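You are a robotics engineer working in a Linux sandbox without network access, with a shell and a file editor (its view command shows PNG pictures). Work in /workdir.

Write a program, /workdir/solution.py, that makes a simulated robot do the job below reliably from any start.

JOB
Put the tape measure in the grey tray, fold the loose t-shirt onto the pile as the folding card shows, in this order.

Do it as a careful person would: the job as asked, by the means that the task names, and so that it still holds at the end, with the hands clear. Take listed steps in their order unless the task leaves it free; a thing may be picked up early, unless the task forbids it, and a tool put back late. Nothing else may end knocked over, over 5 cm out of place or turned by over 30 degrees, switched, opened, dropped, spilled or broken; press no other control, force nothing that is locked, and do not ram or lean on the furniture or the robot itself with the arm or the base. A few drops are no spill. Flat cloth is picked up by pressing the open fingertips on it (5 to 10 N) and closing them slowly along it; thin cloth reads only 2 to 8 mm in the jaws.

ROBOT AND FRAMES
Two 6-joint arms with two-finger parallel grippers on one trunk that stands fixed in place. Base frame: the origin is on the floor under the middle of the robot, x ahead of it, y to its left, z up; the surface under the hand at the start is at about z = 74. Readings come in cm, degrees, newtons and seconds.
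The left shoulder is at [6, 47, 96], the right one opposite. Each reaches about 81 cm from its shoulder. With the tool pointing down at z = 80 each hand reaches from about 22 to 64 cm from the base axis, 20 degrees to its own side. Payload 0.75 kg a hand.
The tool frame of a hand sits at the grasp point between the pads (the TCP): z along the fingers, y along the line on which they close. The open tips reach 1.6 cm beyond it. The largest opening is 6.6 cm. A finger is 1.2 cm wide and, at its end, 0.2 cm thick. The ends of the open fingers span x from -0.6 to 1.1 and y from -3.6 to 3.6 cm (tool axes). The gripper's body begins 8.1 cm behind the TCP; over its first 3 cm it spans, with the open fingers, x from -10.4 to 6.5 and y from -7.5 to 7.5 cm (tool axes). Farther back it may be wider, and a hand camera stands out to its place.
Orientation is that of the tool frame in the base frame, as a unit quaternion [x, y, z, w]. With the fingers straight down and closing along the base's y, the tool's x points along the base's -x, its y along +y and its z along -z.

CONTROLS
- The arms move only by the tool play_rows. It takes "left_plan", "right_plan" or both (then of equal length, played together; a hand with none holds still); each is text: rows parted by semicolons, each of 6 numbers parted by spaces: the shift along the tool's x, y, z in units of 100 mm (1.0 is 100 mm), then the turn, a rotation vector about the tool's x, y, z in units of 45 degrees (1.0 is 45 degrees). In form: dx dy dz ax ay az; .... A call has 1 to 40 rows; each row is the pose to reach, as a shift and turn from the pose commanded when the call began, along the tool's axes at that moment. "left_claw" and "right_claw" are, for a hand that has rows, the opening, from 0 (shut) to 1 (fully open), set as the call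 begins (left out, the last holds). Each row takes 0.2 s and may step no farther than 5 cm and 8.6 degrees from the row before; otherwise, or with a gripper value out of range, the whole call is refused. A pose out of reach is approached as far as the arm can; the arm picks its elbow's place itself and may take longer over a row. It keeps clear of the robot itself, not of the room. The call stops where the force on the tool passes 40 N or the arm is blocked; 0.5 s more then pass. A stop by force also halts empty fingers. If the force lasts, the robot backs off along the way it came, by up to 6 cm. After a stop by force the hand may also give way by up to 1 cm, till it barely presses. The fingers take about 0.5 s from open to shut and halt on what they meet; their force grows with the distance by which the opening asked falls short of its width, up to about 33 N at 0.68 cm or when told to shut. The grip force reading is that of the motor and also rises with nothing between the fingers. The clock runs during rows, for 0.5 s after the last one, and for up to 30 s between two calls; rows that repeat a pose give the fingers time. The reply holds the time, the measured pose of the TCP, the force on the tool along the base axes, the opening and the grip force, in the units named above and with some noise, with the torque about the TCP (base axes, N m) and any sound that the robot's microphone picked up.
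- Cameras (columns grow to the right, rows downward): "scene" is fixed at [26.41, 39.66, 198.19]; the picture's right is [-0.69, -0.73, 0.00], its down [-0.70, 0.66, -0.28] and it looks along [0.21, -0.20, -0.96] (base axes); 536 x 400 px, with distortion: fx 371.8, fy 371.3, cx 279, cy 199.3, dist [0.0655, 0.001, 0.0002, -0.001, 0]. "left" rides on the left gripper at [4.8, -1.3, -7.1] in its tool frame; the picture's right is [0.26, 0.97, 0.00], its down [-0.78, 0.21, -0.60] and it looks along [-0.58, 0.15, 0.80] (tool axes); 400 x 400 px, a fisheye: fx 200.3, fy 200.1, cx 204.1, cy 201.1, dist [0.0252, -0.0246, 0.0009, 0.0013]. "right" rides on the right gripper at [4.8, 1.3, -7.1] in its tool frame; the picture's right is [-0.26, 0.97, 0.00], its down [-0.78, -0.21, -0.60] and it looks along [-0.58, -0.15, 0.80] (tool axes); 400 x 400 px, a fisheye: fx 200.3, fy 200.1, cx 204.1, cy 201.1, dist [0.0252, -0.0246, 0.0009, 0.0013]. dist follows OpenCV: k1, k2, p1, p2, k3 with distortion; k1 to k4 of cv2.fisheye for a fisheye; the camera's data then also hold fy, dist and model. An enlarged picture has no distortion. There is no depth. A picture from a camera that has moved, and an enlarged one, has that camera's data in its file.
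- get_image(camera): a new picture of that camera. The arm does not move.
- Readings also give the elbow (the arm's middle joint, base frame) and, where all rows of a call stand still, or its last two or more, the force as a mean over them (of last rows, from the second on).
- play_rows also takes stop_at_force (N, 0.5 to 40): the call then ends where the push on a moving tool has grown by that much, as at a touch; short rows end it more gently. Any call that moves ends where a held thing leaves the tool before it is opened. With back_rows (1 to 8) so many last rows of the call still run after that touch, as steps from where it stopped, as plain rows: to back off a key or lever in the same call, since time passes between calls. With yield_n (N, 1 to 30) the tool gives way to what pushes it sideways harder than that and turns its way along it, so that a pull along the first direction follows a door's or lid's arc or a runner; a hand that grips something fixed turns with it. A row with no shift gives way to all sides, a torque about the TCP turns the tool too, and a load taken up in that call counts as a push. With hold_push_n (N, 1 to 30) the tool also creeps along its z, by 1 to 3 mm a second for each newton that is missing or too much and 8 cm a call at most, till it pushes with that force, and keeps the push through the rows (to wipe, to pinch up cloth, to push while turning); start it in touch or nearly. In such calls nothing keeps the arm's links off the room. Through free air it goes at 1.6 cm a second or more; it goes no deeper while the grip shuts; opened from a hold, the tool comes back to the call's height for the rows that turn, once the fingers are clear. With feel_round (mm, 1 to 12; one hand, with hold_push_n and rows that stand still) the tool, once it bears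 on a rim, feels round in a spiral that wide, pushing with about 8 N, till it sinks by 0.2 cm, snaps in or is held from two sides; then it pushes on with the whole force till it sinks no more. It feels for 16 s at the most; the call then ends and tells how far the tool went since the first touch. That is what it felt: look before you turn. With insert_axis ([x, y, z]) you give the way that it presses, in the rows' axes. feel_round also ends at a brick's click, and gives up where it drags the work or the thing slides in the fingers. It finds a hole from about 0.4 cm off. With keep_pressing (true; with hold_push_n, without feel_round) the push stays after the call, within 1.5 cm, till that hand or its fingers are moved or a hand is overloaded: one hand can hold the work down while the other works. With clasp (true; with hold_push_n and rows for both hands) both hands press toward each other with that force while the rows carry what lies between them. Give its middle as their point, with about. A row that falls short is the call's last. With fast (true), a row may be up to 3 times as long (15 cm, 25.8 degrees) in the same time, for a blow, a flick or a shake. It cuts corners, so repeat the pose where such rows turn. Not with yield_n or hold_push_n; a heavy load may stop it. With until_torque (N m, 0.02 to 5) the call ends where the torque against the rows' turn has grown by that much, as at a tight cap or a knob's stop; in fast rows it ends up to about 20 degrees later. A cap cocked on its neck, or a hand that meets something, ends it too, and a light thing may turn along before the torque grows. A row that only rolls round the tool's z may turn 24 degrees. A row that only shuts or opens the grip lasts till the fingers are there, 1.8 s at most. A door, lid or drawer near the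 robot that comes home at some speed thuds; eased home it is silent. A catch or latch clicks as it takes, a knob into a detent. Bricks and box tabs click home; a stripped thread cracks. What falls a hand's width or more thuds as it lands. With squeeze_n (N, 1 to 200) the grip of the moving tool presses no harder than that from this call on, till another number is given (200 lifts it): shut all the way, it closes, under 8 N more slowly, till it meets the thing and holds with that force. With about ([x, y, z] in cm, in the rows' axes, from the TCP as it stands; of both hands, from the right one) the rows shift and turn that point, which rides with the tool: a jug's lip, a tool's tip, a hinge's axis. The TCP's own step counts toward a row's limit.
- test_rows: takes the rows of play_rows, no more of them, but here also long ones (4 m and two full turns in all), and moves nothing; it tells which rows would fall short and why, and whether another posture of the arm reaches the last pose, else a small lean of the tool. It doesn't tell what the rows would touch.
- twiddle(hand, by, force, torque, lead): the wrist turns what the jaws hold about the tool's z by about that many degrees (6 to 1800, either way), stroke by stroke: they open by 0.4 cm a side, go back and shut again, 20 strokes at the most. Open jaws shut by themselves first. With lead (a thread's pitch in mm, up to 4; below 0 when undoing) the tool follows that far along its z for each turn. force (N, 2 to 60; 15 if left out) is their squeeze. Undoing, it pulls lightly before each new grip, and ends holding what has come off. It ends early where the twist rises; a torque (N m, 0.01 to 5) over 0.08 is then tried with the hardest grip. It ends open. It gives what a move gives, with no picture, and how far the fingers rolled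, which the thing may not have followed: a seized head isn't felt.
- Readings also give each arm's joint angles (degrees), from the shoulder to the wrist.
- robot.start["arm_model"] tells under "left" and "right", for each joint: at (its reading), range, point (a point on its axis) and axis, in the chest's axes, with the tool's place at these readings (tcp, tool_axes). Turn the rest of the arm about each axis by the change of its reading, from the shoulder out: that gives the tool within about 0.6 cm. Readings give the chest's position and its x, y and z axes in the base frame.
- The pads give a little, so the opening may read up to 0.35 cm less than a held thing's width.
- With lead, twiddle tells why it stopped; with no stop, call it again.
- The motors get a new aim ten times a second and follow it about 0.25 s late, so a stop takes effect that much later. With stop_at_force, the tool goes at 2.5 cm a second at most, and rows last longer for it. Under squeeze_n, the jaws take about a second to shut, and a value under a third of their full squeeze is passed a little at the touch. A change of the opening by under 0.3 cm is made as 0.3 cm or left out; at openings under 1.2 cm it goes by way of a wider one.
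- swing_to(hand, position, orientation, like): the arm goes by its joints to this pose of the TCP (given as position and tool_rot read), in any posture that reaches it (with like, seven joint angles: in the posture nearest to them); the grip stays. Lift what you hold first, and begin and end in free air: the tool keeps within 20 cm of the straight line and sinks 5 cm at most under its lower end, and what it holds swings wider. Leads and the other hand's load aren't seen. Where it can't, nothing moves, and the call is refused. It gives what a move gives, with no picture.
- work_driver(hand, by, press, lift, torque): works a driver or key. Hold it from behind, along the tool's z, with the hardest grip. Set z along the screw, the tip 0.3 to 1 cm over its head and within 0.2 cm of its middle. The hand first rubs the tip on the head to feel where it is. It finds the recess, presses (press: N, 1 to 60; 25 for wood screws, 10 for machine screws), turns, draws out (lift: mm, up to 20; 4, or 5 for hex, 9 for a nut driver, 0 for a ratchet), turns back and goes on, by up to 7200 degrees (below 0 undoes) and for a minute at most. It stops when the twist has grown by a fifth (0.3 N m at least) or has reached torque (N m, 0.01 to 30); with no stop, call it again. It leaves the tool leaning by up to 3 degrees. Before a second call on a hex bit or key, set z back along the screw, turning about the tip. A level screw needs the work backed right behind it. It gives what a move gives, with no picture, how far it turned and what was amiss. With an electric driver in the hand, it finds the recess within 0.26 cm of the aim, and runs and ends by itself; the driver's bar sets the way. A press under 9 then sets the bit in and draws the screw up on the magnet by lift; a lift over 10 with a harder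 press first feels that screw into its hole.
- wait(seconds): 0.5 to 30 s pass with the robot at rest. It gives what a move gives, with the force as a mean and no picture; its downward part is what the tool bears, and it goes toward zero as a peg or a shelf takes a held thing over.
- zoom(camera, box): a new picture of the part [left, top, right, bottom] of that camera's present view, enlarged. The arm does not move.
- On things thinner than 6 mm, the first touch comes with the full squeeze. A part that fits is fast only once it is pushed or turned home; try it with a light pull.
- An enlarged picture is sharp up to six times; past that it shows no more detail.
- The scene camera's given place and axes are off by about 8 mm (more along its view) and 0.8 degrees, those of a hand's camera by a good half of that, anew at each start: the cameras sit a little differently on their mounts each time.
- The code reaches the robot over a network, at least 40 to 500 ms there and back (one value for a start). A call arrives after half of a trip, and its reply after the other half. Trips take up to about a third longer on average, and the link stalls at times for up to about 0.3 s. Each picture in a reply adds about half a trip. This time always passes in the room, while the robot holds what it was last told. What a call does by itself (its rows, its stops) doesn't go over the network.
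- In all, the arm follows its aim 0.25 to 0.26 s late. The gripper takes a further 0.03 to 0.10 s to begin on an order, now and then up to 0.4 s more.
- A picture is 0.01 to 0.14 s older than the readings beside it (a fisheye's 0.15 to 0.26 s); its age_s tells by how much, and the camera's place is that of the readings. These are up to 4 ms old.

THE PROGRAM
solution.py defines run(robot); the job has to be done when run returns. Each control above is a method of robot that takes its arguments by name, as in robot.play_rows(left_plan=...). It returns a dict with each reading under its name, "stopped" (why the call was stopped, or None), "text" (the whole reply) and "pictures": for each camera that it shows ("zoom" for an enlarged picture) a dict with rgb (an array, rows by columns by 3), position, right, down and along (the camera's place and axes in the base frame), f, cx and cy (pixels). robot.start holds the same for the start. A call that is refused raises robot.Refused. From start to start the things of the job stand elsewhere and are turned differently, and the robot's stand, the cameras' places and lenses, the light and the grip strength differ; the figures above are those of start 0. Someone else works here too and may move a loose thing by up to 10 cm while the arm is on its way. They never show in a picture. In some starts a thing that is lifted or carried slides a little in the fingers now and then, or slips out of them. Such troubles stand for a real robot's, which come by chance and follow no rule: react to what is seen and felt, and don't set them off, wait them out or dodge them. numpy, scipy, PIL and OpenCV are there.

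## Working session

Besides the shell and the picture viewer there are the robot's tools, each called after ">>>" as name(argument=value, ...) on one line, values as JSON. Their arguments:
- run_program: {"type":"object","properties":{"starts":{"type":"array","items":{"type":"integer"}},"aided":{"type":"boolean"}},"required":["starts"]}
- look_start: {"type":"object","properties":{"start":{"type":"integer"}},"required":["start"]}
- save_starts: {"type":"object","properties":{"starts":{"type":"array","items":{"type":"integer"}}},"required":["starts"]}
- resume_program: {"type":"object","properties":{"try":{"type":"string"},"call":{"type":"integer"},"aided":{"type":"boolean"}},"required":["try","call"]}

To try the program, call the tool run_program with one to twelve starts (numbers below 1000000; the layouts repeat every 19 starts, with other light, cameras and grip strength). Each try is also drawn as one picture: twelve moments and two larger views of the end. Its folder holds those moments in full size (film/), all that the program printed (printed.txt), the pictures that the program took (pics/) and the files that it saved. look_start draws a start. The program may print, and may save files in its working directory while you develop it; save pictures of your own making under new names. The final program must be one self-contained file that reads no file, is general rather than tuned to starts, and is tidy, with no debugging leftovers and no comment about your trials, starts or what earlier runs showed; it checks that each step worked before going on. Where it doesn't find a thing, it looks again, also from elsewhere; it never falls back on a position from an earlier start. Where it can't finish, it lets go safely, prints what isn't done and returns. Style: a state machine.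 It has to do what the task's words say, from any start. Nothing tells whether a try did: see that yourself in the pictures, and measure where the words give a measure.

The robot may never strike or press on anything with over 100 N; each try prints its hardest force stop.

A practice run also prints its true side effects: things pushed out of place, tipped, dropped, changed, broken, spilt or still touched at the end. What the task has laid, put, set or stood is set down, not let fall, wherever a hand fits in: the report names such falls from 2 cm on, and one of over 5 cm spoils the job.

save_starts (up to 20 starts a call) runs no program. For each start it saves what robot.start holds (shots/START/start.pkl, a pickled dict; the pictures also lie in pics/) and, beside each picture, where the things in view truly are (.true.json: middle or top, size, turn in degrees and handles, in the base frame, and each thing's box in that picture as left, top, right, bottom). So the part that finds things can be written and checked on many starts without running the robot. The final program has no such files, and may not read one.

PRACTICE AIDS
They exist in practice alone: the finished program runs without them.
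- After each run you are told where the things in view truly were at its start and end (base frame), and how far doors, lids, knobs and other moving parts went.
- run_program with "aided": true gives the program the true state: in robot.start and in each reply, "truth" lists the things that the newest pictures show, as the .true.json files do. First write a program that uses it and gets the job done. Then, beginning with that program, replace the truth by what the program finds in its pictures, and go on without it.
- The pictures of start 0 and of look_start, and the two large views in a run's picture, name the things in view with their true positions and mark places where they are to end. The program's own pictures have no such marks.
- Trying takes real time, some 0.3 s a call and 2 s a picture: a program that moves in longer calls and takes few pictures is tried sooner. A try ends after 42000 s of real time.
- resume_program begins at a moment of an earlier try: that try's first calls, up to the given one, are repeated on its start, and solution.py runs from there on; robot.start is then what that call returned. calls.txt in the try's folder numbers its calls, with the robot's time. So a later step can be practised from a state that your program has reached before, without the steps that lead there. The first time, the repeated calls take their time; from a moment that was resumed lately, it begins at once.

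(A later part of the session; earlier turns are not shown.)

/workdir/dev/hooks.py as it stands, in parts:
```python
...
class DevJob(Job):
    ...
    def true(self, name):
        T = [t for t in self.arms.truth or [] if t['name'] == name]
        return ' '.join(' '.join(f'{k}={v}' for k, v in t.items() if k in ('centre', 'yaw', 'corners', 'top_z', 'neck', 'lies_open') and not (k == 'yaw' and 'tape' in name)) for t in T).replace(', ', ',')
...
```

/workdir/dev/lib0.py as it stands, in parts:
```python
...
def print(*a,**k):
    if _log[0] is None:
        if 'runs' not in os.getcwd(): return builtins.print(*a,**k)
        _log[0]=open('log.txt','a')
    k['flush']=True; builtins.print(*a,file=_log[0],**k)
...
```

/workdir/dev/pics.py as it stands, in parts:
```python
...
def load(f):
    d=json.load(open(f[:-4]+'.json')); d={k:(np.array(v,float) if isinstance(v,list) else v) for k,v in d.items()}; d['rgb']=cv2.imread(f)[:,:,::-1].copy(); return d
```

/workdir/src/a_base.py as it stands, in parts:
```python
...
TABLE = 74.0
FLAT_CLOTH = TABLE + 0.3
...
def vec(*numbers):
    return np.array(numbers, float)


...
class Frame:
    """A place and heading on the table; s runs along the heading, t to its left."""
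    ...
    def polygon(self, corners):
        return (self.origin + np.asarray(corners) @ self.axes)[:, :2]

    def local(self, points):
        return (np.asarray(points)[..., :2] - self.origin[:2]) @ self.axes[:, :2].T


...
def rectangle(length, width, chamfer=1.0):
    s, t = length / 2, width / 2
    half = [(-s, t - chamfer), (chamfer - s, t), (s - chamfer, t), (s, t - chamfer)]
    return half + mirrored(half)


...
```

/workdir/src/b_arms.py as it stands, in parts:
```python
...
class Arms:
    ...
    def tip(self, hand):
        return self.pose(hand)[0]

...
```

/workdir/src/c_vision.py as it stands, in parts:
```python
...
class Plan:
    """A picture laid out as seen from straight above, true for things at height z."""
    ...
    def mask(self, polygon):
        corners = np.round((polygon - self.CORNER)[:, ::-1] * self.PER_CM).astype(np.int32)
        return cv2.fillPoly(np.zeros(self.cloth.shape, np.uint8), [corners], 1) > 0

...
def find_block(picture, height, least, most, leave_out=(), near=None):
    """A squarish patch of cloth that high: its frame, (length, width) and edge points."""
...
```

View /tmp/m.png

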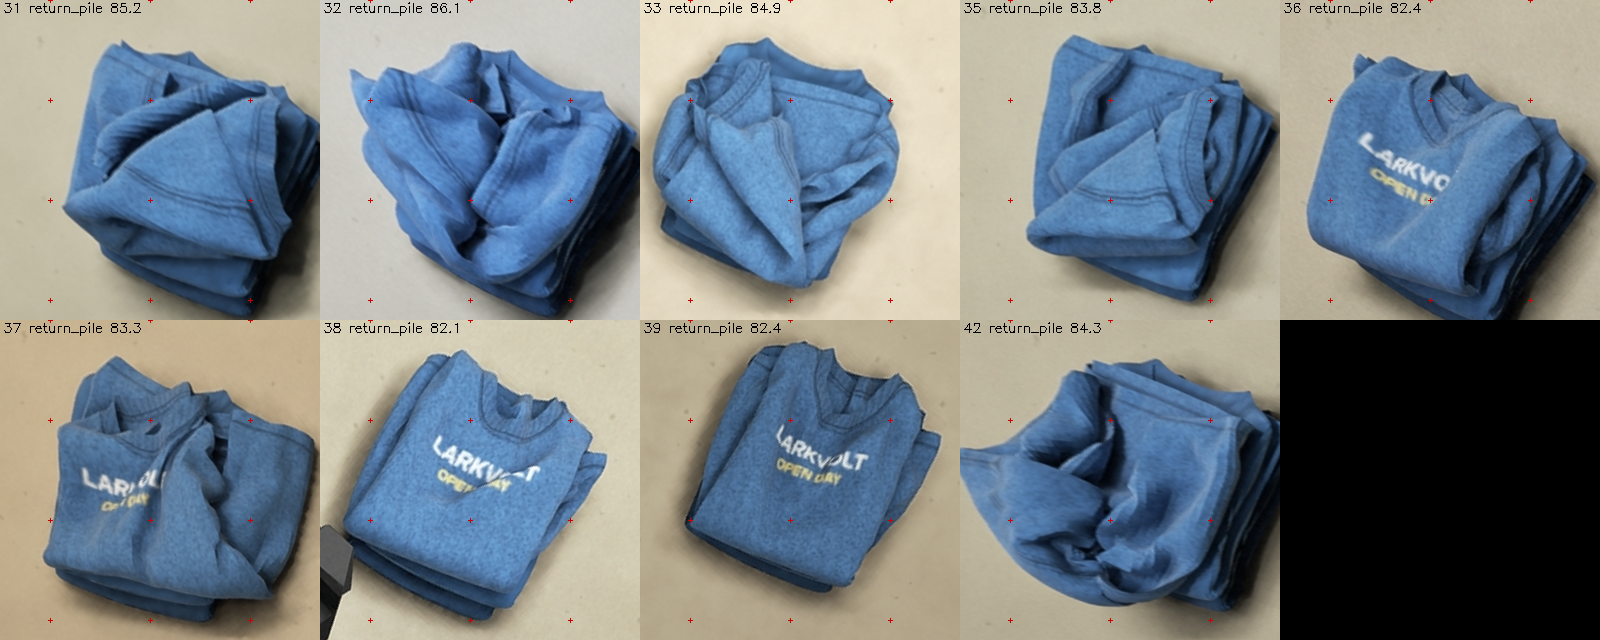

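```bash
cd /workdir; python3 - <<'E'
import cv2,glob,numpy as np
ims=[]
for s in (31,32,33,34,35,36,37,38,39,40,41,42):
    f=sorted(glob.glob(f'runs/016_start{s}/h*_spread_face_down-raised-right.png'))[0]
    im=cv2.resize(cv2.imread(f),(270,270),interpolation=cv2.INTER_AREA); cv2.putText(im,str(s),(3,16),0,.6,(0,0,255),2); ims.append(im)
for s in (33,35,39):
  for h in ('left','right'):
    f=sorted(glob.glob(f'runs/016_start{s}/h*_stack-raised-{h}.png'))[-1]
    im=cv2.resize(cv2.imread(f),(270,270),interpolation=cv2.INTER_AREA); cv2.putText(im,f'{s} {h}',(3,16),0,.6,(0,0,255),2); ims.append(im)
cv2.imwrite('/tmp/m.png',np.vstack([np.hstack(ims[i:i+6]) for i in range(0,18,6)]))
E
for s in 31 32 33 34 35 36 37 38 39 40 41 42; do grep -A4 '^== spread' runs/016_start$s/log.txt | grep -E 'pinched' | head -1| cut -c1-170; done; sed -n '126,130p' runs/016_start31/calls.txt | cut -c1-420; sed -n '84,87p' runs/016_start33/calls.txt | cut -c1-300;  sed -n '43,46p' runs/016_start40/calls.txt | cut -c1-300
```

```text
  #44 pinched | l [65.5 21.9 74.8] F[-4  2  9] w0.42 | r [26.3 18.3 74.6] F[ -5 -13  10] w0.2
  #44 pinched | l [66.  20.8 74.8] F[ 3 -2 10] w0.45 | r [27.2 17.4 74.8] F[ -3 -12   9] w0.2
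  #44 pinched | l [65.7 21.2 74.8] F[ 7 -4 10] w0.36 | r [26.3 17.6 74.7] F[-1 -2  9] w0.22
  #44 pinched | l [65.4 21.7 74.5] F[-3  1 10] w0.38 | r [26.6 18.2 74.7] F[1 3 8] w0.37
  #44 pinched | l [65.7 21.7 74.4] F[ 8 -5 11] w0.46 | r [26.6 17.9 74.4] F[ -5 -12   9] w0.27
  #44 pinched | l [66.7 20.4 74.7] F[-4  1 10] w0.42 | r [27.5 17.2 75. ] F[ -4 -11   9] w0.18
  #44 pinched | l [66.8 21.5 74.8] F[-4  3 10] w0.39 | r [26.8 17.7 75.3] F[ 0  0 10] w0.2
  #44 pinched | l [66.9 20.2 74.9] F[-8  4  9] w0.46 | r [27.8 17.3 74.9] F[ -4 -11   9] w0.24
  #44 pinched | l [66.7 20.2 74.9] F[-6  3  9] w0.37 | r [27.6 17.8 74.8] F[-2 -3 10] w0.22
  #44 pinched | l [66.  20.7 74.8] F[-4  1  3] w0.42 | r [26.9 17.1 75. ] F[-1 -3  0] w2.84
  #44 pinched | l [66.1 21.1 74.7] F[-4  1 10] w0.39 | r [26.4 17.6 75. ] F[ -3 -11   9] w0.23
  #44 pinched | l [65.6 21.5 74.8] F[-12   6   9] w0.42 | r [27.  17.7 75. ] F[2 4 8] w0.19
126 190.3 s play_rows
127 191.7 s play_rows
128 193.0 s play_rows
129 193.2 s zoom
130 194.6 s play_rows
84 122.5 s play_rows
85 123.8 s play_rows
86 123.9 s zoom
87 125.0 s play_rows
43 71.7 s play_rows
44 72.9 s play_rows
45 73.3 s zoom
46 75.0 s play_rows
```

View /tmp/m.png

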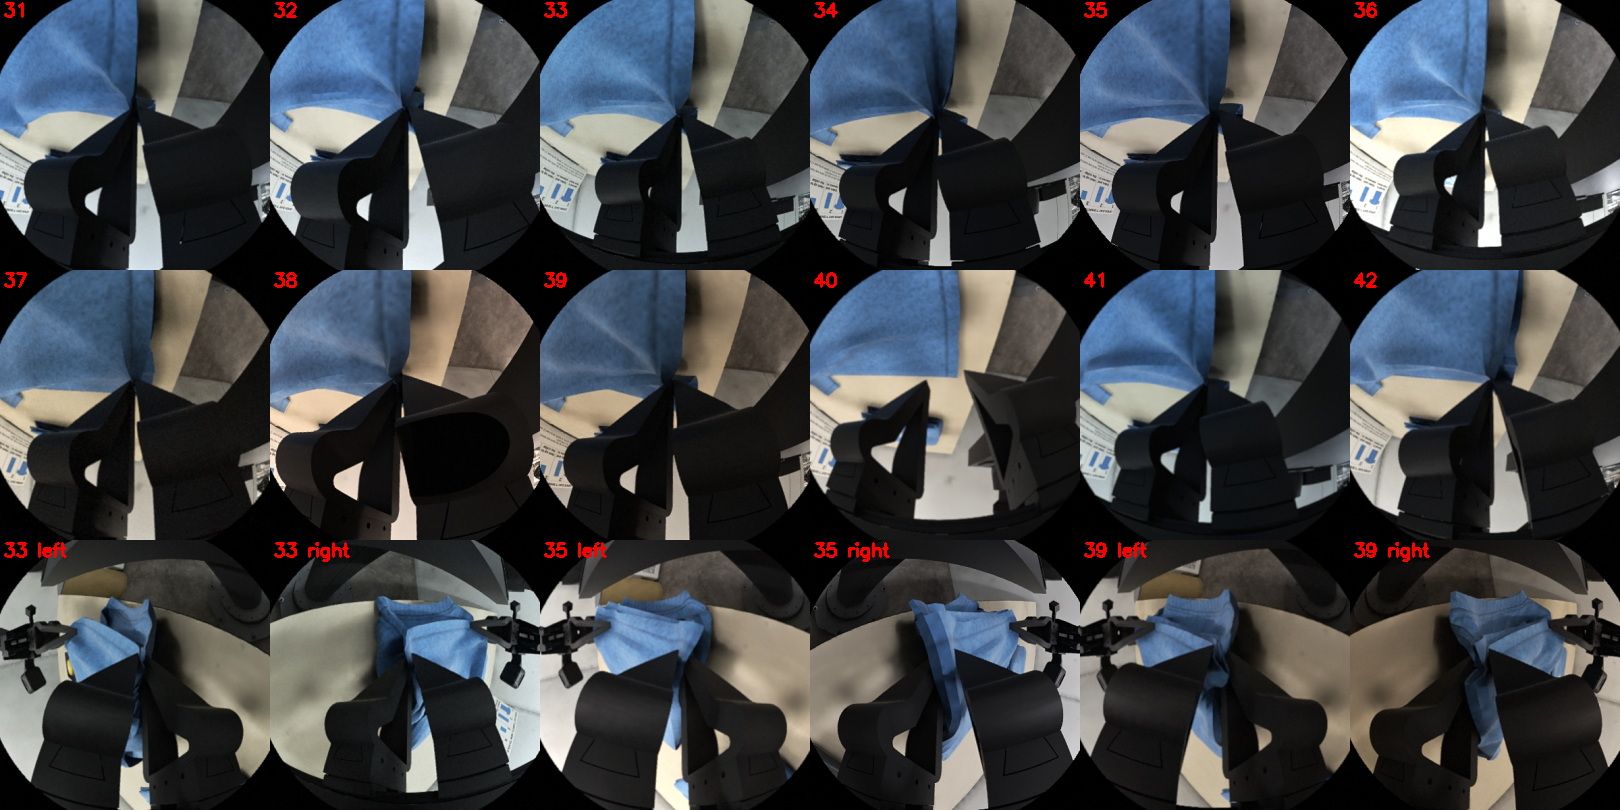

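```bash
cd /workdir; tail -22 runs/016_start34/log.txt | cut -c1-220; echo; tail -20 runs/016_start41/log.txt | cut -c1-220; for s in 31 33 35 38 39 42; do sed -n '/^== fold_hem/,/^== fetch/p' runs/016_start$s/log.txt | grep -E 'scooped|folded|!' | cut -c1-150; done; cat dev/smoke.py dev/fake.py
```

```text
         ~~~~~~~^^
  File "solution.py", line 644, in run
    state = self.enter(state)
  File "solution.py", line 1142, in enter
    return super().enter(state)
           ~~~~~~~~~~~~~^^^^^^^
  File "solution.py", line 1110, in enter
    nxt = state()
  File "solution.py", line 976, in fold_hem
    self.carry(ways, exactly=True)
    ~~~~~~~~~~^^^^^^^^^^^^^^^^^^^^
  File "solution.py", line 735, in carry
    ways = {h: self.arms.rolled(h, stations[h]) for h in HANDS}
               ~~~~~~~~~~~~~~~~^^^^^^^^^^^^^^^^
  File "solution.py", line 248, in rolled
    tip, tool = self.reaching(hand, tip, pointing(*direction))
                ~~~~~~~~~~~~~^^^^^^^^^^^^^^^^^^^^^^^^^^^^^^^^^
  File "solution.py", line 231, in reaching
    raise GiveUp(f"the {hand} hand cannot reach {np.round(tip)}")
<run_path>.GiveUp: the left hand cannot reach [-78.   8.  90.]

end 134.5 1892

  seen [33.3 -2.6 74. ] 180.3 [20.3 18. ] 0.9 | centre=[33.8,-2.8,75.5] corners=[[22.2,-9.7,74.3],[43.4,-10.0,76.2],[43.2,5.6,75.1],[23.9,4.8,76.0]] top_z=78.3 lies_open=0.25 neck=[22.8,-4.4,74.2]
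  pile [45.3 19.2 74. ] -14.4 [22.2 19.4] 0.6 |  | 
== stack #109 t=193.8 real=2308
  seen [33.3 -2.6 74. ] 180.7 [20.4 18. ] 0.9 | centre=[33.8,-2.8,75.5] corners=[[22.2,-9.7,74.3],[43.4,-10.0,76.2],[43.2,5.6,75.1],[23.9,4.8,76.0]] top_z=78.3 lies_open=0.25 neck=[22.8,-4.4,74.2]
overwrite_input=overwrite_input,
                    method=method)
    r = func(a, **kwargs)
    result = _quantile(arr,
                       quantiles=q,
    ...<2 lines>...
                       out=out,
                       weights=wgt)
    slices_having_nans = np.isnan(arr[-1, ...])
                                  ~~~^^^^^^^^^
IndexError: index -1 is out of bounds for axis 0 with size 0

end 193.8 2311
  #100 scooped {l:-6.8 r:7.2} | l [61.7  1.2 76. ] F[-1  1  4] w0.34 | r [61.9 -6.1 75.3] F[-9 -5  4] w0.36
  #105 folded | l [27.4  3.4 78. ] F[-2  4  3] w0.34 | r [26.9 -6.6 77.9] F[-1 -2  3] w0.34
  ! #85 play_rows stopped in row 4 (left hand): the force on the tool passed its limit at 40 N (the readings are from after the stop); the commanded p
  #87 scooped {l:-7.9 r:8.9} | l [62.   5.7 75.6] F[ 6 -3  0] w0.17 | r [ 61.6 -11.1  75.5] F[5 3 0] w0.19
  #92 folded | l [26.6  7.6 78.4] F[ 1 -3  3] w0.12 | r [ 26.5 -11.7  78.2] F[0 3 2] w0.19
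  #87 scooped {l:-8.0 r:8.4} | l [61.8  1.8 75.6] F[-9  5  5] w0.43 | r [61.8 -7.6 75.6] F[-12  -6   4] w0.35
  #92 folded | l [26.2  3.9 78.1] F[ 1 -1  2] w0.38 | r [25.4 -8.1 77.9] F[-3 -3  3] w0.35
  #87 scooped {l:-7.6 r:9.1} | l [61.8  1.9 75.9] F[-6  3  4] w0.35 | r [61.9 -7.7 75.6] F[-7 -3  3] w0.27
  #92 folded | l [26.4  3.4 78.2] F[ 1 -1  2] w0.35 | r [26.  -8.9 78. ] F[-1  0  2] w0.24
  #87 scooped {l:-7.3 r:8.5} | l [61.1  0.9 76. ] F[-5  4  5] w0.41 | r [61.3 -7.9 75.9] F[-3 -2  2] w0.41
  #92 folded | l [27.9  3.4 78.3] F[2 0 2] w0.41 | r [26.8 -7.9 78.1] F[-2 -2  3] w0.41
  #87 scooped {l:-11.0 r:11.0} | l [61.5  4.5 75.7] F[-8  5  4] w0.31 | r [ 61.1 -10.8  75.9] F[-4 -2  3] w0.61
  #92 folded | l [27.6  7.5 78. ] F[-4  2  4] w0.31 | r [ 26.4 -10.3  78.2] F[-2 -1  4] w0.51
class S(J):
    def holding(self, hands=HANDS): return True
    def see_cloth(self, height, shape, sizes):
        self.eye.step_aside(area(25, 68, -18, 32))
        if len(sizes) == 3: sizes = (17.8, 17.8, 42)
        P = np.array(shape(*sizes)); pts = np.vstack([np.linspace(a, b, 30) for a, b in zip(P, np.roll(P, -1, 0))])
        return np.array(sizes, float), 0, pts
    def see_pile(self, height=0, leave_out=()): self.eye.step_aside(around(self.pile.origin, 19)); log('  pile', self.pile.origin, self.pile.heading); return vec(21, 19)
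    def calibrate(self):
        self.eye.calibrate = lambda *a: 0
        for h in HANDS: self.arms.joint_error[h] = vec(1, .3, -.3, 3, -1.5, -4) * .3; self.arms.offset[h] = vec(.5, -.5, .2)
        Job.calibrate(self); return self.take_tape
    def things(self):
        import json, glob
        return {t['name']: t for n in (0, 5, START % 19) for f in sorted(glob.glob(f'/workdir/shots/{n}/pics/*.true.json')) for t in json.load(open(f))['things']}
    def see_tape_and_tray(self):
        T = self.things(); self.arms.travel({"right": (vec(*self.SURVEYS[0][0]), pointing(0))}, opening=OPEN)
        self.tape = at(T['tape measure']['centre'] if self.tries['take_tape'] == 1 else self.tray.origin, TABLE); p = T['grey tray']; self.tray = Frame(p['centre'], p['yaw'])
        global find_tape; find_tape = lambda p: self.tape
    def has_tape(self): return True
    def see_spread_shirt(self):
        T = self.things(); self.eye.step_aside(area(22, 74, -18, 62))
        self.shirt = Frame(vec(26.04, 6.65), 6); p = T['folded blue t-shirt']; self.pile = Frame(p['centre'], p['yaw'] + 90)
    def clearance(self, hand, tcp, tool, opening):
        """least gaps of a box model of the gripper's body"""
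        r = max(5.4, opening / 2 + 4.2)
        P = np.array([(x, y, z) for x in (-2, 2) for y in (-r, 0, r) for z in (-8.1, -11)] + [(x, y, z) for x in (-10.4, 6.5) for y in (-2.3, 2.3) for z in (-8.1, -12)])
        P = tcp + tool.apply(P); out = {'table': P[:, 2].min() - TABLE}
        def box(frame, size, top):
            d = np.c_[abs(frame.local(P)) - np.array(size) / 2, P[:, 2] - top]; return np.linalg.norm(np.clip(d, 0, None), axis=1).min() if (d.max(1) > 0).all() else d.max(1).min()
        out['platform'] = box(Frame(vec(0, 0), 0), (35, 200), 84.5)
        if self.tray: out['tray'] = box(self.tray, TRAY_SIZE, 76.2)
        if self.pile and self.name not in ('fetch_pile', 'return_pile'): out['pile'] = box(self.pile, (23.5, 19), 78.2)
        return out
def make(robot):
    job = S(robot); robot.job = job; return job
"""Kinematic stand-in that runs solution.py without physics, to catch errors and joint-limit trouble."""
import sys,os,pickle,copy,importlib.util,numpy as np
sys.path.insert(0,'/workdir/dev')
import lib0
from lib0 import Rot,ik
class Fake:
    class Refused(Exception): pass
    def __init__(s,n):
        s.start=pickle.load(open(f'/workdir/shots/{n%19}/start.pkl','rb')); s.cur=dict(s.start); s.n=0
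        import json; import glob; s.cur['truth']=[t for f in sorted(glob.glob(f'/workdir/shots/{n%19}/pics/*.true.json'))[::-1]+['/workdir/shots/5/pics/000_scene.true.json','/workdir/shots/0/pics/000_scene.true.json'] for t in json.load(open(f))['things']]
    def play_rows(s,**k):
        s.n+=1; c=dict(s.cur); c["pictures"]={}; c["text"]=""; N=set()
        for h in('left','right'):
            if h+'_claw' in k: c[h+'_gripper_width']=max(0.3,k[h+'_claw']*6.6)
            if h+'_plan' not in k: continue
            rows=np.array([[float(x) for x in r.split()] for r in k[h+'_plan'].split(';')]); N.add(len(rows)); assert len(rows)<=40
            p0=np.array(c[h+'_position']); r0=Rot.from_quat(c[h+'_tool_rot']); pp,rp=p0,r0; f=3 if k.get('fast') else 1; jr=c[h+'_joint angles']; m=-1 if h=='left' else 1; qp=np.array([m*jr[0],jr[1],jr[3],m*jr[4],jr[5],m*jr[6]]); warn=set(); gaps={}
            for i,row in enumerate(rows):
                p=p0+r0.apply(row[:3]*10); r=r0*Rot.from_rotvec(row[3:]*45,degrees=True)
                assert np.linalg.norm(p-pp)<=5*f+1e-6,('step',s.n,h,np.linalg.norm(p-pp)); assert np.degrees((rp.inv()*r).magnitude())<=8.6*f+1e-6,('turn',s.n,h)
                for u in(.25,.5,.75,1):
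                    q=ik(h,pp+(p-pp)*u,rp*Rot.from_rotvec((rp.inv()*r).as_rotvec()*u))
                    if q is None: warn.add('far'); continue
                    alt=[q.copy(),q*[1,1,1,1,-1,1]+[0,0,0,180,0,180]]
                    for a in alt:
                        for j in(3,5): a[j]=qp[j]+(a[j]-qp[j]+180)%360-180
                    q=min(alt,key=lambda a:np.abs(a-qp).sum())
                    if q[1]>70: warn.add('shoulder')
                    if q[4]>126 or q[4]<-105: warn.add('pitch')
                    if abs(q[3]-qp[3])>10: warn.add('singular')
                    if abs(q[3])>168: warn.add('roll1')
                    if abs(q[5])>168: warn.add('roll2')
                    qp=q
                pp,rp=p,r
                for what,g in s.job.clearance(h,p,r,c[h+'_gripper_width']).items():
                    if g<1.5: gaps[what]=min(gaps.get(what,9),round(float(g),1))
            m=-1 if h=='left' else 1; c[h+'_joint angles']=[m*qp[0],qp[1],0,qp[2],m*qp[3],qp[4],m*qp[5]]
            if warn or gaps: sys.stderr.write(f'call {s.n} {s.job.name} {h} {warn or ""} {gaps or ""} end {pp.round(1)} q {qp.round()}\n')
            c[h+'_position']=list(pp); c[h+'_tool_rot']=list(rp.as_quat())
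        assert len(N)==1; c['clock']=round(c['clock']+0.2*N.pop()+0.7,1); s.cur=c; return c
    def get_image(s,camera): s.n+=1; return dict(s.cur,pictures={camera:s.start['pictures'][camera]})
    def zoom(s,camera,box): s.n+=1; return dict(s.cur,pictures={'zoom':s.start['pictures'][camera]})
    def swing_to(s,hand,position,orientation,like):
        s.n+=1; sys.stderr.write(f'call {s.n} swing {hand}\n'); s.cur=dict(s.cur); s.cur.update({hand+'_position':position,hand+'_tool_rot':orientation,hand+'_joint angles':like}); return s.cur
    def wait(s,seconds): s.n+=1; return s.cur
    def test_rows(s,**k): return dict(s.cur)
if __name__=='__main__':
    for n in map(int,sys.argv[1:]):
        os.makedirs(f'/tmp/fake/runs_start{n}',exist_ok=True); os.chdir(f'/tmp/fake/runs_start{n}'); lib0._log[0]=open('log.txt','w')
        sp=importlib.util.spec_from_file_location('sol','/workdir/solution.py'); m=importlib.util.module_from_spec(sp); sp.loader.exec_module(m)
        f=Fake(n); sys.stderr.write(f'--- {n}\n'); m.run(f); sys.stderr.write(f'    clock {f.cur["clock"]}\n')
```

```bash
cd /workdir; grep -E '^==|seen' runs/016_start34/log.txt | cut -c1-200 | tail -9; cat > /tmp/t.py <<'E'
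import pickle,glob
exec(''.join(open(f'/workdir/src/{f}.py').read() for f in('a_base','b_arms','c_vision')))
ims=[]
for s,n,h in ((34,'fold_hem',2),(41,'stack',4),(31,'stack',4),(33,'fold_hem',2)):
    D=pickle.load(open(sorted(glob.glob(f'runs/016_start{s}/v*_{n}.pkl'))[0],'rb'))
    P=Plan(D['pic'],TABLE+h/2); im=P.rgb[:,:,::-1].copy(); o=im.copy()
    o[P.hidden]=(0,0,255); f=find_block(D['pic'],h,250,2000,[],vec(35,-2))
    for p in f[2]: o[tuple(((p-P.CORNER)*4).astype(int))]=(0,255,255)
    c=lambda i:cv2.resize(i[:230,120:280][::-1,::-1],None,fx=1.5,fy=1.5,interpolation=cv2.INTER_NEAREST)
    ims+=[c(im),c(o)]
cv2.imwrite('/tmp/m.png',np.hstack(ims))
E
python3 /tmp/t.py
```

```text
== spread_face_down #37 t=48.3 real=125
== fold_near_side #54 t=77.7 real=815
  seen [ 58.9 -16.7  74. ] 92.9 [7.2 9.7] 1.0 | centre=[54.3,5.8,74.5] corners=[[43.2,-17.9,75.2],[66.2,-15.8,74.8],[65.4,25.0,75.4],[37.8,19.4,75.0]] top_z=76.3 lies_open=0.73 neck=[56.5,25.6,74.2]
== swing_strip #68 t=103.9 real=1396
  seen [ 54.8 -17.5  74. ] 89.7 [17.4 16.  41.7] 0.8 | centre=[55.3,3.9,74.8] corners=[[46.8,-17.8,74.8],[64.0,-16.9,74.8],[62.3,23.8,75.4],[49.5,24.3,74.2]] top_z=77.6 lies_open=0.46 neck=[53.5,24.0,
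== swing_strip #77 t=120.5 real=1755
  seen [64.6 -3.  74. ] 178.2 [17.  14.8 81.9] 0.8 | centre=[42.9,-2.9,74.7] corners=[[65.3,-11.2,74.2],[64.4,4.7,74.8],[23.4,5.0,75.1],[22.4,-7.9,74.2]] top_z=77.3 lies_open=0.46 neck=[22.9,-4.0,74.2
== fold_hem #79 t=123.2 real=1762
  seen [64.6 -3.  74. ] 178.2 [ 17.    9.  287.1] 0.7 | centre=[42.9,-2.9,74.7] corners=[[65.3,-11.2,74.2],[64.4,4.7,74.8],[23.4,5.0,75.1],[22.4,-7.9,74.2]] top_z=77.3 lies_open=0.46 neck=[22.9,-4.0,7
```

View /tmp/m.png

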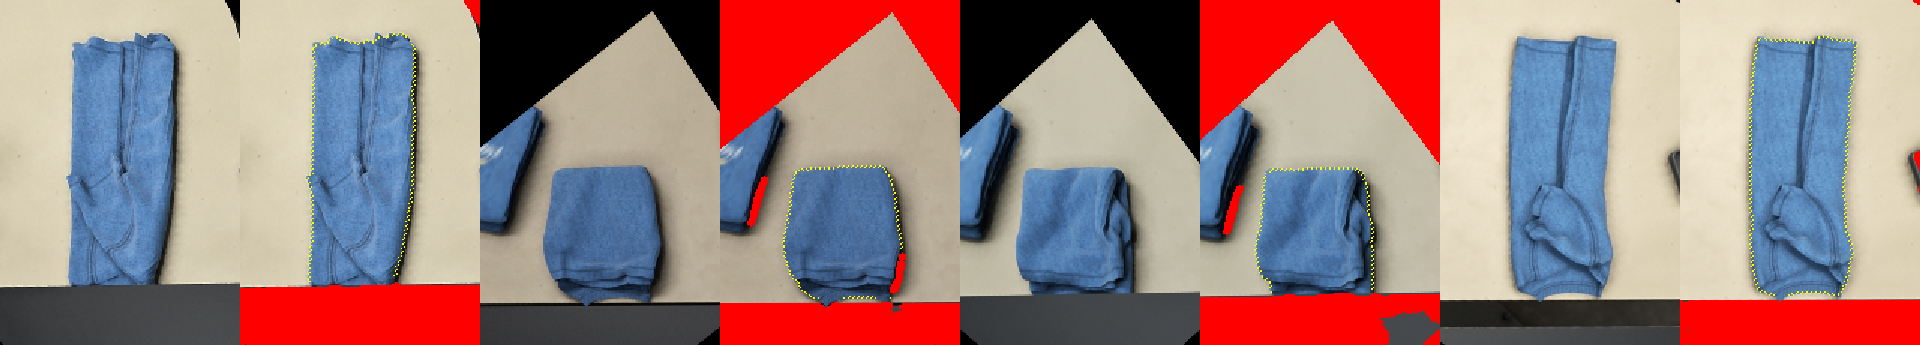

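```bash
cd /workdir; for s in 31 32 33 34 35 36 38 39 41; do echo -n "$s "; grep -o 'lane [-0-9.]*' runs/016_start$s/log.txt | tail -1 | tr '\n' ' '; grep -A1 '^== fold_near' runs/016_start$s/log.txt | grep seen | head -1 | cut -c1-190; done; python3 - <<'E'
import json,glob
exec(open('/workdir/src/a_base.py').read())
for n in range(19):
    T={t['name']:t for m in (0,5,n) for f in sorted(glob.glob(f'shots/{m}/pics/*.true.json')) for t in json.load(open(f))['things']}
    tr=T['grey tray']; p=T['folded blue t-shirt']
    a=Frame(tr['centre'],tr['yaw']).polygon(rectangle(11,9)); b=Frame(p['centre'],p['yaw']+90).polygon(rectangle(22.9,18.9))
    print(n,a[a[:,1].argmax()].round(1),b[b[:,1].argmin()].round(1),round(b[:,1].min()-a[:,1].max(),1),p['centre'][:2],p['yaw']+90)
E
```

```text
31 lane 8.5   seen [ 59.5 -15.4  74. ] 94.8 [7.2 9.2] 1.0 | centre=[53.8,6.7,74.5] corners=[[43.9,-17.7,74.6],[66.1,-15.0,75.2],[63.8,26.9,74.6],[38.4,20.6,75.5]] top_z=76.5 lies_open=0.73 neck=[54.8,26
32 lane 8.5   seen [ 57.7 -15.2  74. ] 91.2 [8.3 8.9] 0.9 | centre=[53.3,8.3,74.5] corners=[[41.4,-15.5,74.8],[64.9,-14.3,74.6],[62.6,28.2,74.5],[36.7,20.7,74.9]] top_z=77.0 lies_open=0.73 neck=[54.4,28
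33 lane 8.5   seen [ 57.6 -14.6  74. ] 91.2 [8.1 7.3] 1.1 | centre=[53.4,8.5,74.5] corners=[[41.6,-15.4,74.2],[65.4,-13.7,75.5],[63.3,28.2,74.7],[37.0,20.8,74.7]] top_z=76.9 lies_open=0.72 neck=[54.4,28
34 lane 8.5   seen [ 58.9 -16.7  74. ] 92.9 [7.2 9.7] 1.0 | centre=[54.3,5.8,74.5] corners=[[43.2,-17.9,75.2],[66.2,-15.8,74.8],[65.4,25.0,75.4],[37.8,19.4,75.0]] top_z=76.3 lies_open=0.73 neck=[56.5,25
35 lane 8.5   seen [ 59.  -15.1  74. ] 93.4 [7.2 8.4] 0.8 | centre=[54.0,7.5,74.5] corners=[[42.5,-16.3,75.1],[66.2,-14.4,75.1],[63.8,27.6,74.8],[36.5,19.6,74.6]] top_z=76.5 lies_open=0.73 neck=[55.8,27
36 lane 8.5   seen [ 59.4 -14.9  74. ] 93.2 [7.  8.4] 1.1 | centre=[53.5,8.4,74.6] corners=[[43.8,-15.7,74.4],[65.1,-13.6,75.4],[63.2,28.5,74.4],[37.7,21.7,75.8]] top_z=76.9 lies_open=0.71 neck=[55.2,28
38 lane 8.5   seen [ 59.2 -14.9  74. ] 94.5 [7.  8.9] 0.7 | centre=[52.8,8.6,74.5] corners=[[43.2,-15.5,74.2],[65.7,-12.7,74.4],[62.1,28.9,74.4],[33.7,18.0,74.9]] top_z=76.5 lies_open=0.74 neck=[54.0,28
39 lane 8.5   seen [ 58.4 -15.3  74. ] 93.7 [7.5 7.9] 1.0 | centre=[52.8,8.2,74.5] corners=[[42.0,-16.2,74.3],[65.8,-13.2,75.2],[61.3,28.4,74.8],[35.0,19.8,75.0]] top_z=76.9 lies_open=0.73 neck=[53.5,28
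41 lane 8.5   seen [ 58.7 -15.2  74. ] 93.0 [7.6 8.7] 1.0 | centre=[53.7,8.4,74.5] corners=[[42.2,-15.4,74.2],[65.9,-13.6,74.2],[63.1,28.4,75.0],[32.8,17.6,74.2]] top_z=76.6 lies_open=0.74 neck=[55.0,28
0 [ 41.  -23.9] [51.9 37.8] 61.7 [41.6, 47.4] -1.0
1 [ 42.6 -19.2] [51.9 37.8] 57.0 [41.6, 47.4] -1.0
2 [ 48.3 -19.4] [51.9 37.8] 57.2 [41.6, 47.4] -1.0
3 [ 52.  -22.8] [51.9 37.8] 60.6 [41.6, 47.4] -1.0
4 [ 49.1 -19.1] [51.9 37.8] 56.9 [41.6, 47.4] -1.0
5 [ 45.8 -19.8] [51.9 37.8] 57.6 [41.6, 47.4] -1.0
6 [ 39.4 -23.5] [51.9 37.8] 61.2 [41.6, 47.4] -1.0
7 [ 34.8 -20.4] [51.9 37.8] 58.2 [41.6, 47.4] -1.0
8 [ 36.8 -21.6] [49.5 36.9] 58.5 [39.9, 47.2] -5.0
9 [ 37.3 -21. ] [51.5 36.8] 57.7 [41.2, 46.4] -1.0
10 [ 37.3 -21. ] [51.9 37.8] 58.8 [41.6, 47.4] -1.0
11 [ 36.  -22.6] [51.9 37.8] 60.4 [41.6, 47.4] -1.0
12 [ 45.7 -19.1] [51.9 37.8] 56.9 [41.6, 47.4] -1.0
13 [ 48.4 -22.4] [51.9 37.8] 60.2 [41.6, 47.4] -1.0
14 [ 45.2 -20.4] [47.4 36.4] 56.8 [38.9, 47.7] -11.0
15 [ 42.6 -23.5] [41.5 36. ] 59.5 [50.3, 47.0] 9.0
16 [ 36.1 -20.6] [51.9 37.8] 58.4 [41.6, 47.4] -1.0
17 [ 43. -21.] [51.9 37.8] 58.8 [41.6, 47.4] -1.0
18 [ 51.  -19.3] [57.3 38.1] 57.4 [47.2, 47.9] -2.0
```

```bash
cd /workdir; cat > /tmp/t.py <<'E'
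import pickle,glob
exec(''.join(open(f'/workdir/src/{f}.py').read() for f in('a_base','b_arms','c_vision')))
ims=[]
for s in range(31,43):
    D=pickle.load(open(sorted(glob.glob(f'runs/016_start{s}/h*_spread_face_down-raised-right.pkl'))[0],'rb'))
    P=Plan(D['pic'],FLAT_CLOTH); F=Frame(*D['shirt']); tip=F.local(D['tip']); out=[]
    for a,b in ((-1,0),(0,1),(1,2),(2,3)):
        m=P.mask(F.polygon([(a,5),(b,5),(b,11),(a,11)])); out.append(P.cloth[m].mean())
    print(s,tip.round(1),F.local(D['pic']['position']).round(1),np.round(out,2))
    im=P.rgb[:,:,::-1].copy(); c=((F.polygon([(0,5),(2,5),(2,11),(0,11)])-P.CORNER)*4).astype(np.int32)[:,::-1]; cv2.polylines(im,[c.copy()],True,(0,0,255))
    ims.append(cv2.resize(im[15:95,215:315][::-1,::-1],None,fx=2.6,fy=2.6))
cv2.imwrite('/tmp/m.png',np.vstack([np.hstack(ims[:6]),np.hstack(ims[6:])]))
E
python3 /tmp/t.py
```

```text
31 [ 1.9 10.5] [1.1 2.8] [0.   0.   0.29 0.91]
32 [ 2.4 10.1] [1.5 2.9] [0.   0.   0.5  0.98]
33 [1.8 9.8] [0.9 1.1] [0.   0.08 0.76 1.  ]
34 [ 2.5 10.1] [1.2 1.4] [0.   0.13 0.82 1.  ]
35 [ 2.2 10. ] [1.4 1.6] [0.   0.   0.49 1.  ]
36 [2.3 9.4] [1.4 1.1] [0.  0.  0.  0.3]
37 [1.3 9.3] [0.6 1.5] [0.   0.66 1.   1.  ]
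38 [ 2.1 10.1] [1.5 2.7] [0.   0.   0.3  0.95]
39 [ 2.1 10.2] [1.  2.1] [0.   0.04 0.56 1.  ]
40 [ 2.1 10. ] [1.1 2. ] [0.   0.   0.59 1.  ]
41 [ 1.9 10. ] [-0.   1.4] [0.   0.   0.31 0.91]
42 [2.4 9.9] [2.2 1.6] [0.   0.15 0.95 1.  ]
```

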